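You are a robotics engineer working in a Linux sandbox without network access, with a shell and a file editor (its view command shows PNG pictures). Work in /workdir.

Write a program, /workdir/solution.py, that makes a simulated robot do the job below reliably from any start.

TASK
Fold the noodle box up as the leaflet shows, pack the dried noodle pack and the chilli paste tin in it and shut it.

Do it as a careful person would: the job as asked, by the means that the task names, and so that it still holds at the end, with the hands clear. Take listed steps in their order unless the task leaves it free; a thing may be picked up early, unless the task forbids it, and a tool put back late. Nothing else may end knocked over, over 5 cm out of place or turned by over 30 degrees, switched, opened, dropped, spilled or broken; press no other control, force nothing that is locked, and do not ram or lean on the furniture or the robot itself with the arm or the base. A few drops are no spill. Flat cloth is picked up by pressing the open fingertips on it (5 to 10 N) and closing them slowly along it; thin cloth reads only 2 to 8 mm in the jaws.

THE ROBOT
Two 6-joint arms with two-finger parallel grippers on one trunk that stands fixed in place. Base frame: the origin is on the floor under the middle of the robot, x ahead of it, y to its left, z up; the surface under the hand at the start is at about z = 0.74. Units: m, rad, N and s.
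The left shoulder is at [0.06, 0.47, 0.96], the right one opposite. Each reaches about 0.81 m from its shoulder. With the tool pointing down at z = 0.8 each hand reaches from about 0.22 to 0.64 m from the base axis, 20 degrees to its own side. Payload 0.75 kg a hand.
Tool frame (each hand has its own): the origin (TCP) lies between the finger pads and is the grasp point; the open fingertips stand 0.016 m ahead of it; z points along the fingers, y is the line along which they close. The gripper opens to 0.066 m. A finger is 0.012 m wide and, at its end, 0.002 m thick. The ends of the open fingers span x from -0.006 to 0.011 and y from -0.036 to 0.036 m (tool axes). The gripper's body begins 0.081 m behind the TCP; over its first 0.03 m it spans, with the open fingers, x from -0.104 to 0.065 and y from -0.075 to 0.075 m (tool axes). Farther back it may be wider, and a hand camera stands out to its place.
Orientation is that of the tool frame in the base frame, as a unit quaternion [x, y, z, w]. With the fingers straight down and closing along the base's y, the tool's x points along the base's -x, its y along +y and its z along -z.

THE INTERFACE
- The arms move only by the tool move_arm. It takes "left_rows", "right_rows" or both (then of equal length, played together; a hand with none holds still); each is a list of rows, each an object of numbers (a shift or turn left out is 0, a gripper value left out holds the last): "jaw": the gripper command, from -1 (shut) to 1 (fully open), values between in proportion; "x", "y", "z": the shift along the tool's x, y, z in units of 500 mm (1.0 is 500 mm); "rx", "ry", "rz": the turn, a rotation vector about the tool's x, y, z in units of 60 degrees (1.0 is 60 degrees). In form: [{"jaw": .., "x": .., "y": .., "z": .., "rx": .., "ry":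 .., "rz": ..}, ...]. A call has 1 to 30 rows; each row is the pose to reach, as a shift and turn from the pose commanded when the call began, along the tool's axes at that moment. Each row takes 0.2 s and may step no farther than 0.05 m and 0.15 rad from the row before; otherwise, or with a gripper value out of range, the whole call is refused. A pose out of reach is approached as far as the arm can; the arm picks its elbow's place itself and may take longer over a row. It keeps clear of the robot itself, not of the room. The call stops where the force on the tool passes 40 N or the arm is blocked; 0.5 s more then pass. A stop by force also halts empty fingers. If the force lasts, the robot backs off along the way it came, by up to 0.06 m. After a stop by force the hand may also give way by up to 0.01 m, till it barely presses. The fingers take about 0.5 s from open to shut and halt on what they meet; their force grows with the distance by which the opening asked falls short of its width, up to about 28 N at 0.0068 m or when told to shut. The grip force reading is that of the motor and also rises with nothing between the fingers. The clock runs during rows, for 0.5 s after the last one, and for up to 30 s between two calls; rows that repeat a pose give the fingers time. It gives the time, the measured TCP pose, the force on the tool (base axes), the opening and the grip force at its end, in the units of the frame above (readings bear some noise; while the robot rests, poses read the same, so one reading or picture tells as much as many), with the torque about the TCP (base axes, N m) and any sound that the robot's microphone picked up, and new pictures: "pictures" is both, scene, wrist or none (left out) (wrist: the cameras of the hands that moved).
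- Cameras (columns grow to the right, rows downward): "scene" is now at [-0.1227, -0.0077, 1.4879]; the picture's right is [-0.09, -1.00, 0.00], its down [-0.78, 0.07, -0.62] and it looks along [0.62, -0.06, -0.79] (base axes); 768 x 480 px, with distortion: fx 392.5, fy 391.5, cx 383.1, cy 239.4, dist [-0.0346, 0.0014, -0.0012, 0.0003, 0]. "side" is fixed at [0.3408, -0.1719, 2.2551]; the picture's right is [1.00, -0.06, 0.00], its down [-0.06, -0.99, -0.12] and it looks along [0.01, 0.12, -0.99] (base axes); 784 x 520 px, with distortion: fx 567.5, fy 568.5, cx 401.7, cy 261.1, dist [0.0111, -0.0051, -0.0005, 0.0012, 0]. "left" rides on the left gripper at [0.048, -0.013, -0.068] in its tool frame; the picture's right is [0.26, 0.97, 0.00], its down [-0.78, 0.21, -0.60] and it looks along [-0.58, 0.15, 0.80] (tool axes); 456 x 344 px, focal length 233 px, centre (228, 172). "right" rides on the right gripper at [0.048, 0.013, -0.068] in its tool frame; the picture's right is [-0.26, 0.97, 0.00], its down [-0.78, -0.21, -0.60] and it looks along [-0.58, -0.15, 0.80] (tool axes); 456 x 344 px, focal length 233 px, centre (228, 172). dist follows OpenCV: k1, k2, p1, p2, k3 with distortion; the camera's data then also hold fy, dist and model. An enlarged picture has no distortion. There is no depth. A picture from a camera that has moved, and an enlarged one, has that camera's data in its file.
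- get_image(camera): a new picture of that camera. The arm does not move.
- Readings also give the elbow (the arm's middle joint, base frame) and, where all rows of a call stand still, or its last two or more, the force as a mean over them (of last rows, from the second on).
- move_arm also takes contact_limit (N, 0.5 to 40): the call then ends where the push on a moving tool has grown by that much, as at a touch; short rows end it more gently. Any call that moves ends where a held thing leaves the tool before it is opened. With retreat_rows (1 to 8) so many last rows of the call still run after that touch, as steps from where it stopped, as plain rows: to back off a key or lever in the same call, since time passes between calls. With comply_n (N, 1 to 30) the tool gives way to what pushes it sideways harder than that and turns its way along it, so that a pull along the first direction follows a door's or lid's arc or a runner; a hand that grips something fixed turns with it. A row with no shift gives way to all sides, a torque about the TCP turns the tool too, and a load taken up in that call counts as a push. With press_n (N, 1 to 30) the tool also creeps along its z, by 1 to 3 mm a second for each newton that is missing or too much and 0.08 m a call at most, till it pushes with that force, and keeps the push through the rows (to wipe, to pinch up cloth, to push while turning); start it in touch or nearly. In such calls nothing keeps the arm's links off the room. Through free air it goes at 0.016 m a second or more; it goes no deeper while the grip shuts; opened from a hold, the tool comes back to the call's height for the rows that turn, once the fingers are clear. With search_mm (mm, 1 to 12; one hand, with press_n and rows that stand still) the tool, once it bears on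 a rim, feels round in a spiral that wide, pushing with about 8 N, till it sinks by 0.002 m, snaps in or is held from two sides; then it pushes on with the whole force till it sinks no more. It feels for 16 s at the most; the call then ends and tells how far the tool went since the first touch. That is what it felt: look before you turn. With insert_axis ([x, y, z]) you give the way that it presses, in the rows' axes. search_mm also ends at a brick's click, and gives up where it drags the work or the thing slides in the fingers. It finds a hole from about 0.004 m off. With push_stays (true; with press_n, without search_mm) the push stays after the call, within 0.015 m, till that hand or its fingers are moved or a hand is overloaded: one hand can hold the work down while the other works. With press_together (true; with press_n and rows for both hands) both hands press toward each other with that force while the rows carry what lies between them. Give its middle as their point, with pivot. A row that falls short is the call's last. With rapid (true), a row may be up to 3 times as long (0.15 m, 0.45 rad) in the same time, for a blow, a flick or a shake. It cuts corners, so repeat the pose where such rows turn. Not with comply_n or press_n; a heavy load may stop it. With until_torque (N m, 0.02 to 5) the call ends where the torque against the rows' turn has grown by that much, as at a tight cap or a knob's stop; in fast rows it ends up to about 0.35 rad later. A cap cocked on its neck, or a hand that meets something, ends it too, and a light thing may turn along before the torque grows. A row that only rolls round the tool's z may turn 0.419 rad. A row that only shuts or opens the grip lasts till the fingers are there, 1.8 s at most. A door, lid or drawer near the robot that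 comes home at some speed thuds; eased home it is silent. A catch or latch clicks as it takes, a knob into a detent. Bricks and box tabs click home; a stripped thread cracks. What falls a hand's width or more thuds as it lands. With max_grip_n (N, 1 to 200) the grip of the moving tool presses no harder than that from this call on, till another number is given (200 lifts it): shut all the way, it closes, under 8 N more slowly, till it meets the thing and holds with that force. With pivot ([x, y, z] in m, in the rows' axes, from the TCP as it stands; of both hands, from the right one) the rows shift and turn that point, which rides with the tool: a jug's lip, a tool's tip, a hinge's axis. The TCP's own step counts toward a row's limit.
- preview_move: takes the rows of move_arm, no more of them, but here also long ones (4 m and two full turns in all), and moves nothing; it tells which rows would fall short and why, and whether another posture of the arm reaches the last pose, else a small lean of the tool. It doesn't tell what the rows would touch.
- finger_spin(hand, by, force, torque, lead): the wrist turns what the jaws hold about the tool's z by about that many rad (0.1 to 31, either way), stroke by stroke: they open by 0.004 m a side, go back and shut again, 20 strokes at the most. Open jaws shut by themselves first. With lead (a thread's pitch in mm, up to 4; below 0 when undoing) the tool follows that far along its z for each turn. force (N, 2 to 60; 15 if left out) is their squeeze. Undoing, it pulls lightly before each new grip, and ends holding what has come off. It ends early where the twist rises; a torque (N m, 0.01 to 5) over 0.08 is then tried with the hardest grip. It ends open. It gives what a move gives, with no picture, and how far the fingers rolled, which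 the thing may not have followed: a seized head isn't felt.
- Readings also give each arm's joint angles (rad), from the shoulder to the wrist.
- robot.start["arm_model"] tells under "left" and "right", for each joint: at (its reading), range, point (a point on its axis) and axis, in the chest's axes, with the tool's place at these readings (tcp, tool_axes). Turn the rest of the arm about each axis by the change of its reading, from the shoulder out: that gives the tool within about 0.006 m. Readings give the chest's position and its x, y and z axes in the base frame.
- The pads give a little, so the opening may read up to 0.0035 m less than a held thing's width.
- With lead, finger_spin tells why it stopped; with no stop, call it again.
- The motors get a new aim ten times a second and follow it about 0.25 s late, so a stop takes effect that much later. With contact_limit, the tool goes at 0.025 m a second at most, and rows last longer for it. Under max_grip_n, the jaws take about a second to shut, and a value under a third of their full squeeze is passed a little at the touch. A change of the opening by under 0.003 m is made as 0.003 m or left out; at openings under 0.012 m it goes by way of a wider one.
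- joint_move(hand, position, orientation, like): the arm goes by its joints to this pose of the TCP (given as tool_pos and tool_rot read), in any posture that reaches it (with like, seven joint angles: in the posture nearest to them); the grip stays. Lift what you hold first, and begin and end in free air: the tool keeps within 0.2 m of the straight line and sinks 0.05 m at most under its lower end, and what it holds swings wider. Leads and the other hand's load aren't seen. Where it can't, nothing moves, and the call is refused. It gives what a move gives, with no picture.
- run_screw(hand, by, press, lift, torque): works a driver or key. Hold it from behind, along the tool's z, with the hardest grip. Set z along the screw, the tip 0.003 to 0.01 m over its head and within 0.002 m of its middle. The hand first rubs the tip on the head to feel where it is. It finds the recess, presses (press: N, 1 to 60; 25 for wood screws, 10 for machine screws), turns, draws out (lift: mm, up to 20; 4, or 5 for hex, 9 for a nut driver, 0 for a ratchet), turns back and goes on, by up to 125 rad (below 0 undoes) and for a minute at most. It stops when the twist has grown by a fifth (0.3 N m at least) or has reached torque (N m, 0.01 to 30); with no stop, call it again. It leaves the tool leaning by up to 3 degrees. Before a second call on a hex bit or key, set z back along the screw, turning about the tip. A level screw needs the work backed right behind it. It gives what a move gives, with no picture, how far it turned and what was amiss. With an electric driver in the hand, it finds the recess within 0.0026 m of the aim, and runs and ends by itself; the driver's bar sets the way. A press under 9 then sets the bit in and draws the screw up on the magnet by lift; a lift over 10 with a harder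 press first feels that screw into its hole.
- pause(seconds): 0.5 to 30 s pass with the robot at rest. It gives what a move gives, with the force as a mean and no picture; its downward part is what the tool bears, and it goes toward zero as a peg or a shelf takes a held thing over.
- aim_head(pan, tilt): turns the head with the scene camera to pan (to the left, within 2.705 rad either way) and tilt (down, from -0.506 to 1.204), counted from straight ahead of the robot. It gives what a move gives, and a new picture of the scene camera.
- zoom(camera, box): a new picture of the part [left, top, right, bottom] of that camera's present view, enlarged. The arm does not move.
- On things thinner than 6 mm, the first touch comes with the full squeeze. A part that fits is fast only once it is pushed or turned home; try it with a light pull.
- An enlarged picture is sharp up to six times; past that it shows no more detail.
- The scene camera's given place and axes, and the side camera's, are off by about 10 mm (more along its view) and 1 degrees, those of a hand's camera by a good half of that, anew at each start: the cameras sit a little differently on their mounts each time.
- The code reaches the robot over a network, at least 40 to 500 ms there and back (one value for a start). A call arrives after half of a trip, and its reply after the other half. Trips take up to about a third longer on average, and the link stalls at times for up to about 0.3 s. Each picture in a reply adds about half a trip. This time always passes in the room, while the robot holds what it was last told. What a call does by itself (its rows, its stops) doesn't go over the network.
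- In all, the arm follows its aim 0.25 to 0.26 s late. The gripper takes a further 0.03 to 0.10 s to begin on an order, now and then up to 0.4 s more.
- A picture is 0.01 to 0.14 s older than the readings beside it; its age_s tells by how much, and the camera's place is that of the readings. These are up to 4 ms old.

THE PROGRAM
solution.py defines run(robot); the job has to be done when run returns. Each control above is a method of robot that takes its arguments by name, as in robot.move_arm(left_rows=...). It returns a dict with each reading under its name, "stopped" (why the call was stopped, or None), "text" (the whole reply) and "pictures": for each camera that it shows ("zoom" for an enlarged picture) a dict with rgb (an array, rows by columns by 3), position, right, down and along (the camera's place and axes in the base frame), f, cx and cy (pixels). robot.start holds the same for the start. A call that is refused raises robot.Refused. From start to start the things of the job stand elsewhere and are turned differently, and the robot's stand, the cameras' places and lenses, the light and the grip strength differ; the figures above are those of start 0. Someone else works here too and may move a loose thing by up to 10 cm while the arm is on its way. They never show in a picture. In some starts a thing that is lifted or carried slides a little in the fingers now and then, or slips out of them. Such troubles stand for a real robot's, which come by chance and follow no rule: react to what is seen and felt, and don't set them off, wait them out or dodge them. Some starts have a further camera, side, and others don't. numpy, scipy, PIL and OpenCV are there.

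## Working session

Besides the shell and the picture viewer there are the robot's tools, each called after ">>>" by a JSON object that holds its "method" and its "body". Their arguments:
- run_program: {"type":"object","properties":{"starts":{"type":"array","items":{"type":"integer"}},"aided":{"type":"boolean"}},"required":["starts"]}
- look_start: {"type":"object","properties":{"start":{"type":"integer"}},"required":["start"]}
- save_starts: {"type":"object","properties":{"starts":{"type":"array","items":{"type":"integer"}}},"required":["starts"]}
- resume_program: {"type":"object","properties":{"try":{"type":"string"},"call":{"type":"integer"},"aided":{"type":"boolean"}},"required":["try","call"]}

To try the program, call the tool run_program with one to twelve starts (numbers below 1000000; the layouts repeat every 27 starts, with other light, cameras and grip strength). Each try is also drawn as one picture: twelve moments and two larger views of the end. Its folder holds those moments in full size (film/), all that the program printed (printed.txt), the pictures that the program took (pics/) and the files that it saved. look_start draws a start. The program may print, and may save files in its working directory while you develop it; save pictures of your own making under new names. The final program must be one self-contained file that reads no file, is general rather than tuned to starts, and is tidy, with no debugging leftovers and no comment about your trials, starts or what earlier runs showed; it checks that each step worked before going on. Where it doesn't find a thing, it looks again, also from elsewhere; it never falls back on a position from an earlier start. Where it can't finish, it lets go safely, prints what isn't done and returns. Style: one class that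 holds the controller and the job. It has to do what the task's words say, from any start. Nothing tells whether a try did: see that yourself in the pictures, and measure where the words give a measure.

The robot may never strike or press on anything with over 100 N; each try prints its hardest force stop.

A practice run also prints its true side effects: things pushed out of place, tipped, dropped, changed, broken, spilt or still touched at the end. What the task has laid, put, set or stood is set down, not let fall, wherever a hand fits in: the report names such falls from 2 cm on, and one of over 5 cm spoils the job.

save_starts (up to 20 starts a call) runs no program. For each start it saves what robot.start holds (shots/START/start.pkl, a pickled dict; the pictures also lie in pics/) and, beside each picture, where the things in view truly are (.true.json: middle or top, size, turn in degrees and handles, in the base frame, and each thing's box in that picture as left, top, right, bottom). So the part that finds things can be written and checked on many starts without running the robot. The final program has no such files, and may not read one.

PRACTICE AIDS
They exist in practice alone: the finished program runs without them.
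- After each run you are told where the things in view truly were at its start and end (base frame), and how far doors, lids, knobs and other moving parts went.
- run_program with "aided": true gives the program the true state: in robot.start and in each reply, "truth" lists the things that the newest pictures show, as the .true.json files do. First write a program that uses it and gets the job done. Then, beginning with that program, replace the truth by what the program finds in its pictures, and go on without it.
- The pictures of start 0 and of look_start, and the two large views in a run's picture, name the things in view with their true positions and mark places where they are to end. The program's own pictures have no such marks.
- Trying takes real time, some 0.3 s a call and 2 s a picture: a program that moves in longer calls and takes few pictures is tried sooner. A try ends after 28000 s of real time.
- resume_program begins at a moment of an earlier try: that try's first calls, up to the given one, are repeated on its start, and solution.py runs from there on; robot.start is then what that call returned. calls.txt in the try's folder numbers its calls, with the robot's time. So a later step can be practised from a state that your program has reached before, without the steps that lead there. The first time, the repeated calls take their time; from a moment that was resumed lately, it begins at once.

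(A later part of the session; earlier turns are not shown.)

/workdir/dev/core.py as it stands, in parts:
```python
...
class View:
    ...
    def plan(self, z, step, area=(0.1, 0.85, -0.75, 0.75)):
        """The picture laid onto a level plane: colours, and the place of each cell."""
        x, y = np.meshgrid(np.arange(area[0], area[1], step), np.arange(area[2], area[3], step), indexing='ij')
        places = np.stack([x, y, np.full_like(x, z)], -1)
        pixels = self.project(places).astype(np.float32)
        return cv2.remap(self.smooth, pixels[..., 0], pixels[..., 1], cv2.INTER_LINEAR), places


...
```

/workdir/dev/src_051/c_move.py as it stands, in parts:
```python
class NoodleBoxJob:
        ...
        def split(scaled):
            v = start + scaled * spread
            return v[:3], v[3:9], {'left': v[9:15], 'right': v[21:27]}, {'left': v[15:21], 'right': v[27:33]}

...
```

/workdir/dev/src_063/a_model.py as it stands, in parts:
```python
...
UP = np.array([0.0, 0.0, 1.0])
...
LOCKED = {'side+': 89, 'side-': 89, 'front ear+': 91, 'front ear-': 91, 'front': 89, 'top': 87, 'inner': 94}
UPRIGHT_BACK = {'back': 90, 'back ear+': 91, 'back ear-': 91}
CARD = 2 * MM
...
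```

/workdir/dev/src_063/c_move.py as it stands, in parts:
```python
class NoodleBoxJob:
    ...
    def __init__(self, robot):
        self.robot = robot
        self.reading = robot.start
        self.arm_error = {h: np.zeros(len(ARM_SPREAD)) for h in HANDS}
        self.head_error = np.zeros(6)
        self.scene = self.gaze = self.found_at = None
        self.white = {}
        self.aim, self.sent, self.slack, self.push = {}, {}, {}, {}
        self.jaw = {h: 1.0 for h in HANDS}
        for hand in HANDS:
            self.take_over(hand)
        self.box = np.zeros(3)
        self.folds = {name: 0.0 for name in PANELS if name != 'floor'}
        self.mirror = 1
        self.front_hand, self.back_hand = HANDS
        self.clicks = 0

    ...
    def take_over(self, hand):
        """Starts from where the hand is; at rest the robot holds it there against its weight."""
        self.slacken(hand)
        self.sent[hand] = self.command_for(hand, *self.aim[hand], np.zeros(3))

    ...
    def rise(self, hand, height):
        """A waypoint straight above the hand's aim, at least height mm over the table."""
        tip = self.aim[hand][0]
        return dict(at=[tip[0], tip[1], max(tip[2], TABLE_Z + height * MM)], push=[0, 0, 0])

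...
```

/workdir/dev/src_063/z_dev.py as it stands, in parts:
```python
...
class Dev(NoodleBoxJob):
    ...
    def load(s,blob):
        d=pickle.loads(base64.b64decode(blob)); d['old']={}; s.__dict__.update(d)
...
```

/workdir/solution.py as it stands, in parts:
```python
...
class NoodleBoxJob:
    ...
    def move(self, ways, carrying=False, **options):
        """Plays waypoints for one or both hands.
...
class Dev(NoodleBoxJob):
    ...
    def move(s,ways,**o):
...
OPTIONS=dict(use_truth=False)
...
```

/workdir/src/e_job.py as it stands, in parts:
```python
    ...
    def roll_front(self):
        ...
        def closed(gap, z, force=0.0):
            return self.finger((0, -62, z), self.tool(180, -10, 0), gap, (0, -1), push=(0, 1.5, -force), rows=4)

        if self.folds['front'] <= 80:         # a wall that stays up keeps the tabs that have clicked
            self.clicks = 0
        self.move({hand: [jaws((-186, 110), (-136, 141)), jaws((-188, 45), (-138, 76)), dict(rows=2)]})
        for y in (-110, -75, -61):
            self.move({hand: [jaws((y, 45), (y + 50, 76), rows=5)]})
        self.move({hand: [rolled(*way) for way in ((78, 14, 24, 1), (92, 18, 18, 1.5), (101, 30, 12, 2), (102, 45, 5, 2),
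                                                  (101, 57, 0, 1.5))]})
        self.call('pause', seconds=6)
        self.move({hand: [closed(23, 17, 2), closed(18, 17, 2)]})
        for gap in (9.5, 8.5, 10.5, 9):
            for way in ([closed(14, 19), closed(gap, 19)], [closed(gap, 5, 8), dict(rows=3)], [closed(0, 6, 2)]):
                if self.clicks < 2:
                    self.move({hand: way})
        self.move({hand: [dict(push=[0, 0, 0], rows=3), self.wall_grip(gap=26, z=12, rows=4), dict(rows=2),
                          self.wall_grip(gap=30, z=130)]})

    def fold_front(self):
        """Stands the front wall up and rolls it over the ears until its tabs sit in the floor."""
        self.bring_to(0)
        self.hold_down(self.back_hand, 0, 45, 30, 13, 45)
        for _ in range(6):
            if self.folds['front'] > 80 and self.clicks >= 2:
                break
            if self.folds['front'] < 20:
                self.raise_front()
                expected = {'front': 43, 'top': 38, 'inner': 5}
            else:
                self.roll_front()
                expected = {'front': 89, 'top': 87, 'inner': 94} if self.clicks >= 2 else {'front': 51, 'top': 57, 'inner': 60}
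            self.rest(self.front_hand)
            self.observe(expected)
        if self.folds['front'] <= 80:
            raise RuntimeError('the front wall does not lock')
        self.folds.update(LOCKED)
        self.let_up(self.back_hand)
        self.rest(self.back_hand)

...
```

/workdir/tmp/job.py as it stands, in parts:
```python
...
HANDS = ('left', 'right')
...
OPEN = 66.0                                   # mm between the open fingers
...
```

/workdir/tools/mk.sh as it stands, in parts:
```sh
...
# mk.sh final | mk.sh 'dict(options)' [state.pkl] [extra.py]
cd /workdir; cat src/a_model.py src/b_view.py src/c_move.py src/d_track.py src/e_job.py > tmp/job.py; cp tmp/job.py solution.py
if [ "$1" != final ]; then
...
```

```bash
cd /workdir && python3 - <<'E'
p='src/e_job.py'; s=open(p).read()
a="""        self.move({hand: [closed(23, 17, 2), closed(18, 17, 2)]})
        for gap in (9.5, 8.5, 10.5, 9):
            for way in ([closed(14, 19), closed(gap, 19)], [closed(gap, 5, 8), dict(rows=3)], [closed(0, 6, 2)]):
                if self.clicks < 2:
                    self.move({hand: way})
"""
b="""        try:
            self.move({hand: [closed(23, 17, 2), closed(18, 17, 2)]})
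            for gap in (9.5, 8.5, 10.5, 9):
                for way in ([closed(14, 19), closed(gap, 19)], [closed(gap, 5, 8), dict(rows=3)], [closed(0, 6, 2)]):
                    if self.clicks < 2:
                        self.move({hand: way})
        finally:
            self.folds.update(LOCKED if self.clicks >= 2 else SPRUNG_BACK)
"""
assert a in s; s=s.replace(a,b)
a="""                expected = {'front': 89, 'top': 87, 'inner': 94} if self.clicks >= 2 else {'front': 51, 'top': 57, 'inner': 60}
"""
b="""                expected = {name: self.folds[name] for name in SPRUNG_BACK}
"""
assert a in s; s=s.replace(a,b)
open(p,'w').write(s)
p='src/a_model.py'; s=open(p).read()
a="""UPRIGHT_BACK = {"""
b="""SPRUNG_BACK = {'front': 51, 'top': 57, 'inner': 60}                   # the rolled wall when its tabs don't hold
UPRIGHT_BACK = {"""
assert s.count(a)==1; s=s.replace(a,b)
open(p,'w').write(s)
E
cat > tmp/inject_release.py <<'E'
_move=Dev.move
def faulty(s,ways,**o):
    f=sys._getframe(1); s.frame_up=f
    if f.f_code.co_name=='roll_front' and not getattr(s,'injected',0):
        s.rolls=getattr(s,'rolls',0)+1
        early=s.mirror<0
        if (s.rolls==7 if early else s.clicks>=2):
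            s.injected=1; h=s.front_hand
            _move(s,{h:[dict(at=s.aim[h][0]-0.06*UP,rows=6)]},contact_limit=5)
            print('no stop came')
    _move(s,ways,**o)
Dev.move=faulty
E
tools/mk.sh 'dict(use_truth=False,last=7)' '' tmp/inject_release.py; grep -n -A34 "def roll_front" solution.py | tail -22
```

```text
1175-
1176-        def closed(gap, z, force=0.0):
1177-            return self.finger((0, -62, z), self.tool(180, -10, 0), gap, (0, -1), push=(0, 1.5, -force), rows=4)
1178-
1179-        if self.folds['front'] <= 80:         # a wall that stays up keeps the tabs that have clicked
1180-            self.clicks = 0
1181-        self.move({hand: [jaws((-186, 110), (-136, 141)), jaws((-188, 45), (-138, 76)), dict(rows=2)]})
1182-        for y in (-110, -75, -61):
1183-            self.move({hand: [jaws((y, 45), (y + 50, 76), rows=5)]})
1184-        self.move({hand: [rolled(*way) for way in ((78, 14, 24, 1), (92, 18, 18, 1.5), (101, 30, 12, 2), (102, 45, 5, 2),
1185-                                                  (101, 57, 0, 1.5))]})
1186-        self.call('pause', seconds=6)
1187-        try:
1188-            self.move({hand: [closed(23, 17, 2), closed(18, 17, 2)]})
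1189-            for gap in (9.5, 8.5, 10.5, 9):
1190-                for way in ([closed(14, 19), closed(gap, 19)], [closed(gap, 5, 8), dict(rows=3)], [closed(0, 6, 2)]):
1191-                    if self.clicks < 2:
1192-                        self.move({hand: way})
1193-        finally:
1194-            self.folds.update(LOCKED if self.clicks >= 2 else SPRUNG_BACK)
1195-        self.move({hand: [dict(push=[0, 0, 0], rows=3), self.wall_grip(gap=26, z=12, rows=4), dict(rows=2),
1196-                          self.wall_grip(gap=30, z=130)]})
```

>>> {"method": "run_program", "body": {"starts": [179,164,171], "aided": true}}

```text
start 179: the program ran to its end; ended at 690 s after 291 calls; force stops 0; side effects: none; picture: runs/072_start179/film.png
truly, at the start (base frame, m): noodle box middle [0.35, 0.146, 0.741], turned -164.0 degrees; dried noodle pack middle [0.437, 0.378, 0.749], turned -57.0 degrees; noodle box inside top [0.351, 0.143, 0.742], turned -164.0 degrees; chilli paste tin middle [0.345, -0.393, 0.748], turned -145.0 degrees; noodle box lid middle [0.402, -0.03, 0.741], turned to 0.0 degrees (shut 90.0, open 0.0); noodle box lid tongue middle [0.422, -0.098, 0.741], turned to 0.0 degrees (shut 90.0, open 0.0); noodle box left front ear middle [0.442, 0.263, 0.741], turned to -0.0 degrees (shut 90.0, open 0.0); noodle box back wall middle [0.376, 0.056, 0.741], turned to -0.0 degrees (shut 90.0, open 0.0); noodle box right back ear middle [0.247, 0.038, 0.741], turned to 0.0 degrees (shut 90.0, open 0.0); noodle box wall top middle [0.314, 0.268, 0.741], turned to -0.0 degrees (shut 90.0, open 0.0); noodle box front wall middle [0.324, 0.235, 0.741], turned to -0.0 degrees (shut 90.0, open 0.0); noodle box inner wall middle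 [0.304, 0.301, 0.741], turned to -0.0 degrees (shut 90.0, open 0.0); noodle box left side middle [0.467, 0.181, 0.741], turned to 0.0 degrees (shut 90.0, open 0.0); noodle box right side middle [0.233, 0.112, 0.741], turned to 0.0 degrees (shut 90.0, open 0.0); noodle box left back ear middle [0.495, 0.111, 0.741], turned to 0.0 degrees (shut 90.0, open 0.0); noodle box right front ear middle [0.209, 0.194, 0.741], turned to -0.0 degrees (shut 90.0, open 0.0)
truly, at the end (base frame, m): noodle box middle [0.412, -0.001, 0.741], turned -178.0 degrees; dried noodle pack middle [0.42, 0.438, 0.749], turned 0.0 degrees; noodle box inside top [0.412, -0.004, 0.742], turned -178.0 degrees; chilli paste tin middle [0.345, -0.393, 0.748], turned -145.0 degrees; noodle box lid tongue middle [0.418, -0.187, 0.879], turned to 66.4 degrees (shut 90.0, open 0.0); noodle box lid middle [0.417, -0.151, 0.826], turned to 3.3 degrees (shut 90.0, open 0.0); noodle box wall top middle [0.41, 0.057, 0.803], turned to 87.4 degrees (shut 90.0, open 0.0); noodle box back wall middle [0.415, -0.086, 0.763], turned to 42.4 degrees (shut 90.0, open 0.0); noodle box right back ear middle [0.338, -0.064, 0.779], turned to 86.9 degrees (shut 90.0, open 0.0); noodle box right front ear middle [0.346, 0.055, 0.772], turned to 90.3 degrees (shut 90.0, open 0.0); noodle box front wall middle [0.41, 0.06, 0.772], turned to 88.8 degrees (shut 90.0, open 0.0); noodle box inner wall middle [0.41, 0.053, 0.773], turned to 93.8 degrees (shut 90.0, open 0.0)
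truly, parts that move: noodle box lid turns from 90 (shut) to 0 (open) degrees: 0 at the start, -0.1 to 11.1 on the way, 3.3 at the end; noodle box lid tongue turns from 90 (shut) to 0 (open) degrees: 0 at the start, 0 to 114 on the way, 66.4 at the end; noodle box left front ear turns from 90 (shut) to 0 (open) degrees: -0 at the start, -15 to 149.3 on the way, 90.3 at the end; noodle box back wall turns from 90 (shut) to 0 (open) degrees: -0 at the start, -0.6 to 88.1 on the way, 42.4 at the end; noodle box right back ear turns from 90 (shut) to 0 (open) degrees: 0 at the start, -0.2 to 147.7 on the way, 86.9 at the end; noodle box wall top turns from 90 (shut) to 0 (open) degrees: -0 at the start, -0 to 101.8 on the way, 87.4 at the end; noodle box front wall turns from 90 (shut) to 0 (open) degrees: -0 at the start, -0.1 to 90.4 on the way, 88.8 at the end; noodle box inner wall turns from 90 (shut) to 0 (open) degrees: -0 at the start, -0 to 96 on the way, 93.8 at the end
While rolling the front wall over: a move was stopped: stopped in row 2 (left hand): the force on the tool changed by as much as was asked; the commanded pose now lies on the row's line, as far along as the tool got
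[291] 7 BW=42 LID=3 TG=66
The box is folded, packed and shut.

start 164: the program ran to its end; ended at 818 s after 374 calls; force stops 0; side effects: noodle box front is still touched; noodle box inner is still touched; picture: runs/072_start164/film.png
truly, at the start (base frame, m): noodle box middle [0.383, -0.01, 0.741], turned -25.0 degrees; dried noodle pack middle [0.356, 0.412, 0.749], turned 54.0 degrees; noodle box inside top [0.385, -0.007, 0.742], turned -25.0 degrees; chilli paste tin middle [0.579, -0.218, 0.748], turned 85.0 degrees; noodle box wall top middle [0.33, -0.125, 0.741], turned to -0.0 degrees (shut 90.0, open 0.0); noodle box inner wall middle [0.315, -0.157, 0.741], turned to -0.0 degrees (shut 90.0, open 0.0); noodle box right front ear middle [0.457, -0.14, 0.741], turned to -0.0 degrees (shut 90.0, open 0.0); noodle box front wall middle [0.344, -0.094, 0.741], turned to -0.0 degrees (shut 90.0, open 0.0); noodle box lid middle [0.461, 0.157, 0.741], turned to 0.0 degrees (shut 90.0, open 0.0); noodle box left back ear middle [0.298, 0.112, 0.741], turned to 0.0 degrees (shut 90.0, open 0.0); noodle box lid tongue middle [0.491, 0.221, 0.741], turned to 0.0 degrees (shut 90.0, open 0.0); noodle box back wall middle [0.423, 0.075, 0.741], turned to -0.0 degrees (shut 90.0, open 0.0); noodle box right side middle [0.494, -0.062, 0.741], turned to 0.0 degrees (shut 90.0, open 0.0); noodle box left side middle [0.273, 0.042, 0.741], turned to 0.0 degrees (shut 90.0, open 0.0); noodle box left front ear middle [0.237, -0.037, 0.741], turned to -0.0 degrees (shut 90.0, open 0.0); noodle box right back ear middle [0.532, 0.003, 0.741], turned to 0.0 degrees (shut 90.0, open 0.0)
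truly, at the end (base frame, m): noodle box middle [0.311, -0.39, 0.957], turned 9.0 degrees; dried noodle pack middle [0.356, 0.412, 0.749], turned 54.0 degrees; noodle box inside top [0.311, -0.387, 0.957], turned 9.0 degrees; chilli paste tin middle [0.419, -0.444, 0.748], turned 130.0 degrees; noodle box front wall middle [0.324, -0.429, 1.015], turned to 85.4 degrees (shut 90.0, open 0.0); noodle box inner wall middle [0.321, -0.409, 1.01], turned to 74.8 degrees (shut 90.0, open 0.0); noodle box wall top middle [0.325, -0.412, 1.042], turned to 81.2 degrees (shut 90.0, open 0.0); noodle box right front ear middle [0.386, -0.416, 1.005], turned to 89.3 degrees (shut 90.0, open 0.0); noodle box left front ear middle [0.261, -0.434, 1.02], turned to 89.3 degrees (shut 90.0, open 0.0); noodle box right side middle [0.402, -0.361, 0.973], turned to 89.5 degrees (shut 90.0, open 0.0); noodle box left side middle [0.223, -0.388, 0.995], turned to 89.3 degrees (shut 90.0, open 0.0); noodle box right back ear middle [0.375, -0.309, 0.953], turned to 88.7 degrees (shut 90.0, open 0.0); noodle box left back ear middle [0.227, -0.33, 0.97], turned to 84.2 degrees (shut 90.0, open 0.0); noodle box back wall middle [0.294, -0.31, 0.912], turned to -0.8 degrees (shut 90.0, open 0.0); noodle box lid middle [0.277, -0.233, 0.867], turned to 0.3 degrees (shut 90.0, open 0.0); noodle box lid tongue middle [0.263, -0.173, 0.832], turned to 1.1 degrees (shut 90.0, open 0.0)
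truly, parts that move: noodle box wall top turns from 90 (shut) to 0 (open) degrees: -0 at the start, -0 to 102 on the way, 81.2 at the end; noodle box inner wall turns from 90 (shut) to 0 (open) degrees: -0 at the start, -0.1 to 87.8 on the way, 74.8 at the end; noodle box right front ear turns from 90 (shut) to 0 (open) degrees: -0 at the start, -14.1 to 149.3 on the way, 89.3 at the end; noodle box front wall turns from 90 (shut) to 0 (open) degrees: -0 at the start, -0.1 to 90.4 on the way, 85.4 at the end; noodle box lid turns from 90 (shut) to 0 (open) degrees: 0 at the start, -0.1 to 0.9 on the way, 0.3 at the end; noodle box left back ear turns from 90 (shut) to 0 (open) degrees: 0 at the start, -0.6 to 143.7 on the way, 84.2 at the end; noodle box lid tongue turns from 90 (shut) to 0 (open) degrees: 0 at the start, 0 to 1.2 on the way, 1.1 at the end; noodle box back wall turns from 90 (shut) to 0 (open) degrees: -0 at the start, -0.8 to 1.1 on the way, -0.8 at the end
While rolling the front wall over: a move was stopped: stopped in row 1 (right hand): the force on the tool changed by as much as was asked; the commanded pose now lies on the row's line, as far along as the tool got
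While drawing back: the box does not look as it should
While drawing back: the box does not look as it should
While drawing back: the box does not look as it should
While rolling the front wall over: the box does not look as it should
While drawing back: the box does not look as it should
While drawing back: the box does not look as it should
While drawing back: the box does not look as it should
While rolling the front wall over: the box does not look as it should
While drawing back: the box does not look as it should
While drawing back: the box does not look as it should
While drawing back: the box does not look as it should
While rolling the front wall over: the box does not look as it should
While drawing back: the box does not look as it should
While drawing back: the box does not look as it should
While drawing back: the box does not look as it should
Not done: rolling the front wall over, raising the back wall and the lid

start 171: the program ran to its end; ended at 738 s after 308 calls; force stops 0; side effects: none; picture: runs/072_start171/film.png
truly, at the start (base frame, m): noodle box middle [0.455, 0.039, 0.741], turned 180.0 degrees; dried noodle pack middle [0.473, 0.302, 0.749], turned -168.0 degrees; noodle box inside top [0.455, 0.036, 0.742], turned 180.0 degrees; chilli paste tin middle [0.54, -0.267, 0.748], turned -127.0 degrees; noodle box right front ear middle [0.333, 0.126, 0.741], turned to -0.0 degrees (shut 90.0, open 0.0); noodle box inner wall middle [0.456, 0.201, 0.741], turned to -0.0 degrees (shut 90.0, open 0.0); noodle box wall top middle [0.455, 0.166, 0.741], turned to -0.0 degrees (shut 90.0, open 0.0); noodle box front wall middle [0.455, 0.131, 0.741], turned to -0.0 degrees (shut 90.0, open 0.0); noodle box right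 side middle [0.332, 0.039, 0.741], turned to 0.0 degrees (shut 90.0, open 0.0); noodle box left front ear middle [0.577, 0.124, 0.741], turned to -0.0 degrees (shut 90.0, open 0.0); noodle box right back ear middle [0.325, -0.035, 0.741], turned to 0.0 degrees (shut 90.0, open 0.0); noodle box lid middle [0.453, -0.145, 0.741], turned to 0.0 degrees (shut 90.0, open 0.0); noodle box left side middle [0.577, 0.038, 0.741], turned to 0.0 degrees (shut 90.0, open 0.0); noodle box lid tongue middle [0.453, -0.216, 0.741], turned to 0.0 degrees (shut 90.0, open 0.0); noodle box back wall middle [0.454, -0.055, 0.741], turned to -0.0 degrees (shut 90.0, open 0.0); noodle box left back ear middle [0.583, -0.037, 0.741], turned to 0.0 degrees (shut 90.0, open 0.0)
truly, at the end (base frame, m): noodle box middle [0.414, -0.004, 0.741], turned 180.0 degrees; dried noodle pack middle [0.417, 0.436, 0.749], turned 180.0 degrees; noodle box inside top [0.414, -0.007, 0.742], turned 180.0 degrees; chilli paste tin middle [0.413, -0.443, 0.748], turned -157.0 degrees; noodle box lid tongue middle [0.413, -0.193, 0.877], turned to 66.4 degrees (shut 90.0, open 0.0); noodle box lid middle [0.413, -0.155, 0.825], turned to 1.3 degrees (shut 90.0, open 0.0); noodle box wall top middle [0.414, 0.055, 0.803], turned to 88.3 degrees (shut 90.0, open 0.0); noodle box back wall middle [0.413, -0.089, 0.763], turned to 42.6 degrees (shut 90.0, open 0.0); noodle box right back ear middle [0.338, -0.064, 0.779], turned to 83.8 degrees (shut 90.0, open 0.0); noodle box right front ear middle [0.35, 0.055, 0.772], turned to 90.3 degrees (shut 90.0, open 0.0); noodle box front wall middle [0.414, 0.058, 0.772], turned to 88.6 degrees (shut 90.0, open 0.0); noodle box inner wall middle [0.414, 0.051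, 0.773], turned to 92.9 degrees (shut 90.0, open 0.0)
truly, parts that move: noodle box right front ear turns from 90 (shut) to 0 (open) degrees: -0 at the start, -10.8 to 149.4 on the way, 90.3 at the end; noodle box inner wall turns from 90 (shut) to 0 (open) degrees: -0 at the start, -0 to 94.9 on the way, 92.9 at the end; noodle box wall top turns from 90 (shut) to 0 (open) degrees: -0 at the start, -0 to 102.1 on the way, 88.3 at the end; noodle box front wall turns from 90 (shut) to 0 (open) degrees: -0 at the start, -0.1 to 90.4 on the way, 88.6 at the end; noodle box right side turns from 90 (shut) to 0 (open) degrees: 0 at the start, 0 to 146.3 on the way, 88.9 at the end; noodle box left front ear turns from 90 (shut) to 0 (open) degrees: -0 at the start, -15.7 to 149.6 on the way, 90.3 at the end; noodle box right back ear turns from 90 (shut) to 0 (open) degrees: 0 at the start, -0.7 to 142.4 on the way, 83.8 at the end; noodle box lid turns from 90 (shut) to 0 (open) degrees: 0 at the start, -0.1 to 9.5 on the way, 1.3 at the end
While rolling the front wall over: a move was stopped: stopped in row 2 (left hand): the force on the tool changed by as much as was asked; the commanded pose now lies on the row's line, as far along as the tool got
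[308] 7 BW=43 LID=1 TG=66
The box is folded, packed and shut.
```

```bash
cd /workdir && for s in 179 171; do echo == $s; sed -n '/STAGE 6/,/STAGE 7/p' runs/072_start$s/log.txt | sed -n '/RECOVER/,$p' | grep "withdraw\|OBS" | cut -c1-150; done; echo == 164; sed -n '/STAGE 6/,$p' runs/072_start164/log.txt | sed -n '/roll_front:1184/,/OBS FAILED/p' | cut -c1-170; grep -n -A12 "def withdraw" src/c_move.py
```

```text
== 179
[252] withdraw:619 l 0 -59 48.4 e -0 -1 -4 g19 |box -2 0 -0.6  F 13 1
[253] withdraw:621 l -0 -58 126.6 e -1 -0 -3 g19 |box -2 0 -0.6  F 5 1
[255] withdraw:619 r 1 69 30.3 e 2 -1 -6 g40 |box 3 2 -0.9  F 6 11
[256] withdraw:621 r -1 69 126.4 e -0 -1 -4 g40 |box 3 2 -0.9  F 8 5
[258] OBS recover:1575 1.4s err 0.9 -0.5 -0.1 FW=88(88) WT=93(87) IW=94(94) moved 4 q0.94
[260] OBS check_unmoved:872 0.3s err 0.9 -0.5 -0.1  moved 0 q0.93
[263] OBS check_unmoved:872 0.3s err 1.0 -0.4 -0.2  moved 0 q0.93
== 171
[269] withdraw:619 l -0 -60 49.5 e -0 -1 -4 g19 |box -1 0 -0.4  F 13 1
[270] withdraw:621 l -1 -59 127.3 e -1 -1 -3 g19 |box -1 0 -0.4  F 4 2
[272] withdraw:619 r 2 72 32.0 e 1 2 -4 g40 |box 4 2 -0.4  F 7 11
[273] withdraw:621 r 2 71 126.1 e 0 0 -4 g40 |box 4 2 -0.4  F 6 5
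[275] OBS recover:1575 2.1s err 1.2 0.3 0.0 FW=88(88) WT=93(88) IW=94(93) moved 4 q0.93
[277] OBS check_unmoved:872 0.3s err 1.1 0.2 0.0  moved 0 q0.91
[280] OBS check_unmoved:872 0.3s err 0.2 0.5 -0.1  moved 2 q0.92
== 164
[262] roll_front:1184 r -8 -47 17.1 e -2 -0 1 g28 |box -1 1 0.3 S+=90 F+=90 WT=102 IW=56 F 21 10
[264] roll_front:1188 r -6 -52 17.4 e -1 1 -1 g20 |box -1 1 0.6 FW=87 WT=96 IW=71 F 21 14
   TXT 265 stopped in row 1 (right hand): the force on the tool changed by as much as was asked; the commanded pose now lies on the row's line, as far along as the tool g
[265] roll_front:1192 r -6 -52 17.6 e 0 0 0 g20 |box -2 1 0.6  F 1 2
RECOVER a move was stopped: stopped in row 1 (right hand): the force on the tool changed by as much as was asked; the commanded pose now lies on the row's line, as far al
   TXT 266 stopped in row 8 (right hand): the held thing left the tool; the commanded pose is now the measured one
[267] withdraw:619 l 4 72 31.8 e 4 1 -4 g40 |box -2 3 0.3 WT=84 IW=88 F 10 1
[268] withdraw:621 l -0 71 127.4 e -1 -0 -3 g40 |box -2 3 0.3  F 6 1
[270] withdraw:619 r 3 -55 50.5 e 2 -3 -7 g28 |box 6 -9 -0.7 tilt 7 FW=86 IW=76 F 6 14
[271] withdraw:621 r 2 -54 126.4 e 1 -1 -4 g28 |box 5 -14 -0.4 tilt 20 WT=82 F 6 5
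[278] OBS FAILED recover:1575 0.3701067615658363 {'front': 51, 'top': 57, 'inner': 60}
173:    def withdraw(self):
174-        """Lets go of whatever the hands hold or press on, and takes them away upward and outward."""
175-        for hand in sorted(HANDS, key=lambda h: np.linalg.norm(self.push[h])):
176-            tip, axes = self.pose(hand)
177-            if np.linalg.norm(tip - self.rest_pose(hand)[0]) > 0.03:
178-                back = tip - 0.04 * axes[:, 2]
179-                self.move({hand: [dict(at=tip, axes=axes, push=[0, 0, 0], gap=self.opening(hand) + 10, rows=4),
180-                                  dict(at=back, rows=4)]}, max_grip_n=200)
181-                self.move({hand: [self.rise(hand, 130)]})
182-                self.jump(hand, *self.rest_pose(hand))
183-
184-    @staticmethod
185-    def within_reach(hand, tip, axes, reach=0.572):
```

```bash
cd /workdir && python3 - <<'E'
p='src/c_move.py'; s=open(p).read()
a="""        for hand in HANDS:
            self.take_over(hand)
        raise RuntimeError('a move was stopped: '"""
b="""        pushes = {h: self.push[h] for h in HANDS if h not in ways}
        for hand in HANDS:
            self.take_over(hand)
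        self.push.update(pushes)              # a hand that held the work down takes its push up again
        raise RuntimeError('a move was stopped: '"""
assert s.count(a)==1; s=s.replace(a,b)
a='''        """Lets go of whatever the hands hold or press on, and takes them away upward and outward."""
        for hand in sorted(HANDS, key=lambda h: np.linalg.norm(self.push[h])):
'''
b='''        """Lets go of whatever the hands hold and takes them away; the one that holds the work down leaves last."""
        first, last = sorted(HANDS, key=lambda h: np.linalg.norm(self.push[h]))
        self.move({last: [dict(rows=3)]})
        for hand in (first, last):
'''
assert s.count(a)==1; s=s.replace(a,b)
a="""                self.move({hand: [self.rise(hand, 130)]})
                self.jump"""
b="""                self.move({hand: [dict(gap=OPEN, rows=2), self.rise(hand, 130)]})
                self.jump"""
assert s.count(a)==1; s=s.replace(a,b)
open(p,'w').write(s)
E
cat > tmp/inject_stops.py <<'E'
_move=Dev.move
PLANS=[{'roll_front':7,'fold_ear':2},{'roll_front':4,'fold_side':2},{'roll_front':6,'raise_back':1},
       {'roll_front':8,'lift_far_side':2},{'roll_front':5,'fold_tongue':2},{'roll_front':7,'slide_tray':1}]
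def faulty(s,ways,**o):
    f=sys._getframe(1); s.frame_up=f; name=f.f_code.co_name
    if s.found_at:
        if not hasattr(s,'counts'): s.counts={}; s.plan=dict(PLANS[int(s.robot.start['left_tool_pos'][0]*1e4)%6 if s.mirror>0 else 0]); print(s.plan)
        s.counts[name]=s.counts.get(name,0)+1
        if s.plan.get(name)==s.counts[name]:
            _move(s,{h:w[:(len(w)+1)//2] for h,w in ways.items()},**o) if all(len(w)>1 for w in ways.values()) else None
            h=list(ways)[0]
            for k in range(6):
                _move(s,{h:[dict(at=s.aim[h][0]+(-1)**k*np.array([0.004,0.004,0.006]),rows=2)]},contact_limit=0.5)
            print('no stop came in',name)
    _move(s,ways,**o)
Dev.move=faulty
_recover=Dev.recover
def run(robot):
    s=Dev(robot); s.__dict__.update(OPTIONS)
    import builtins; p=builtins.print
    builtins.print=lambda *a,**k: p(*a,**k) if 'file' in k else p(' '.join(map(str,a))[:90])
    s.run()
E
tools/mk.sh 'dict(use_truth=False)' '' tmp/inject_stops.py; python3 - <<'E'
import pickle,glob
for f in sorted(glob.glob('/workdir/shots/*/start.pkl'),key=lambda f:int(f.split('/')[-2]))[:27]:
    d=pickle.load(open(f,'rb')); print(f.split('/')[-2],int(d['left_tool_pos'][0]*1e4)%6,end='; ')
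E
```

```text
0 4; 1 2; 2 0; 3 4; 4 4; 5 0; 6 5; 7 1; 8 0; 9 2; 10 0; 11 3; 12 0; 13 5; 14 4; 15 5; 16 2; 17 3; 18 1; 19 0; 20 5; 21 2; 22 1; 23 4; 24 5; 25 4; 26 2; 
```

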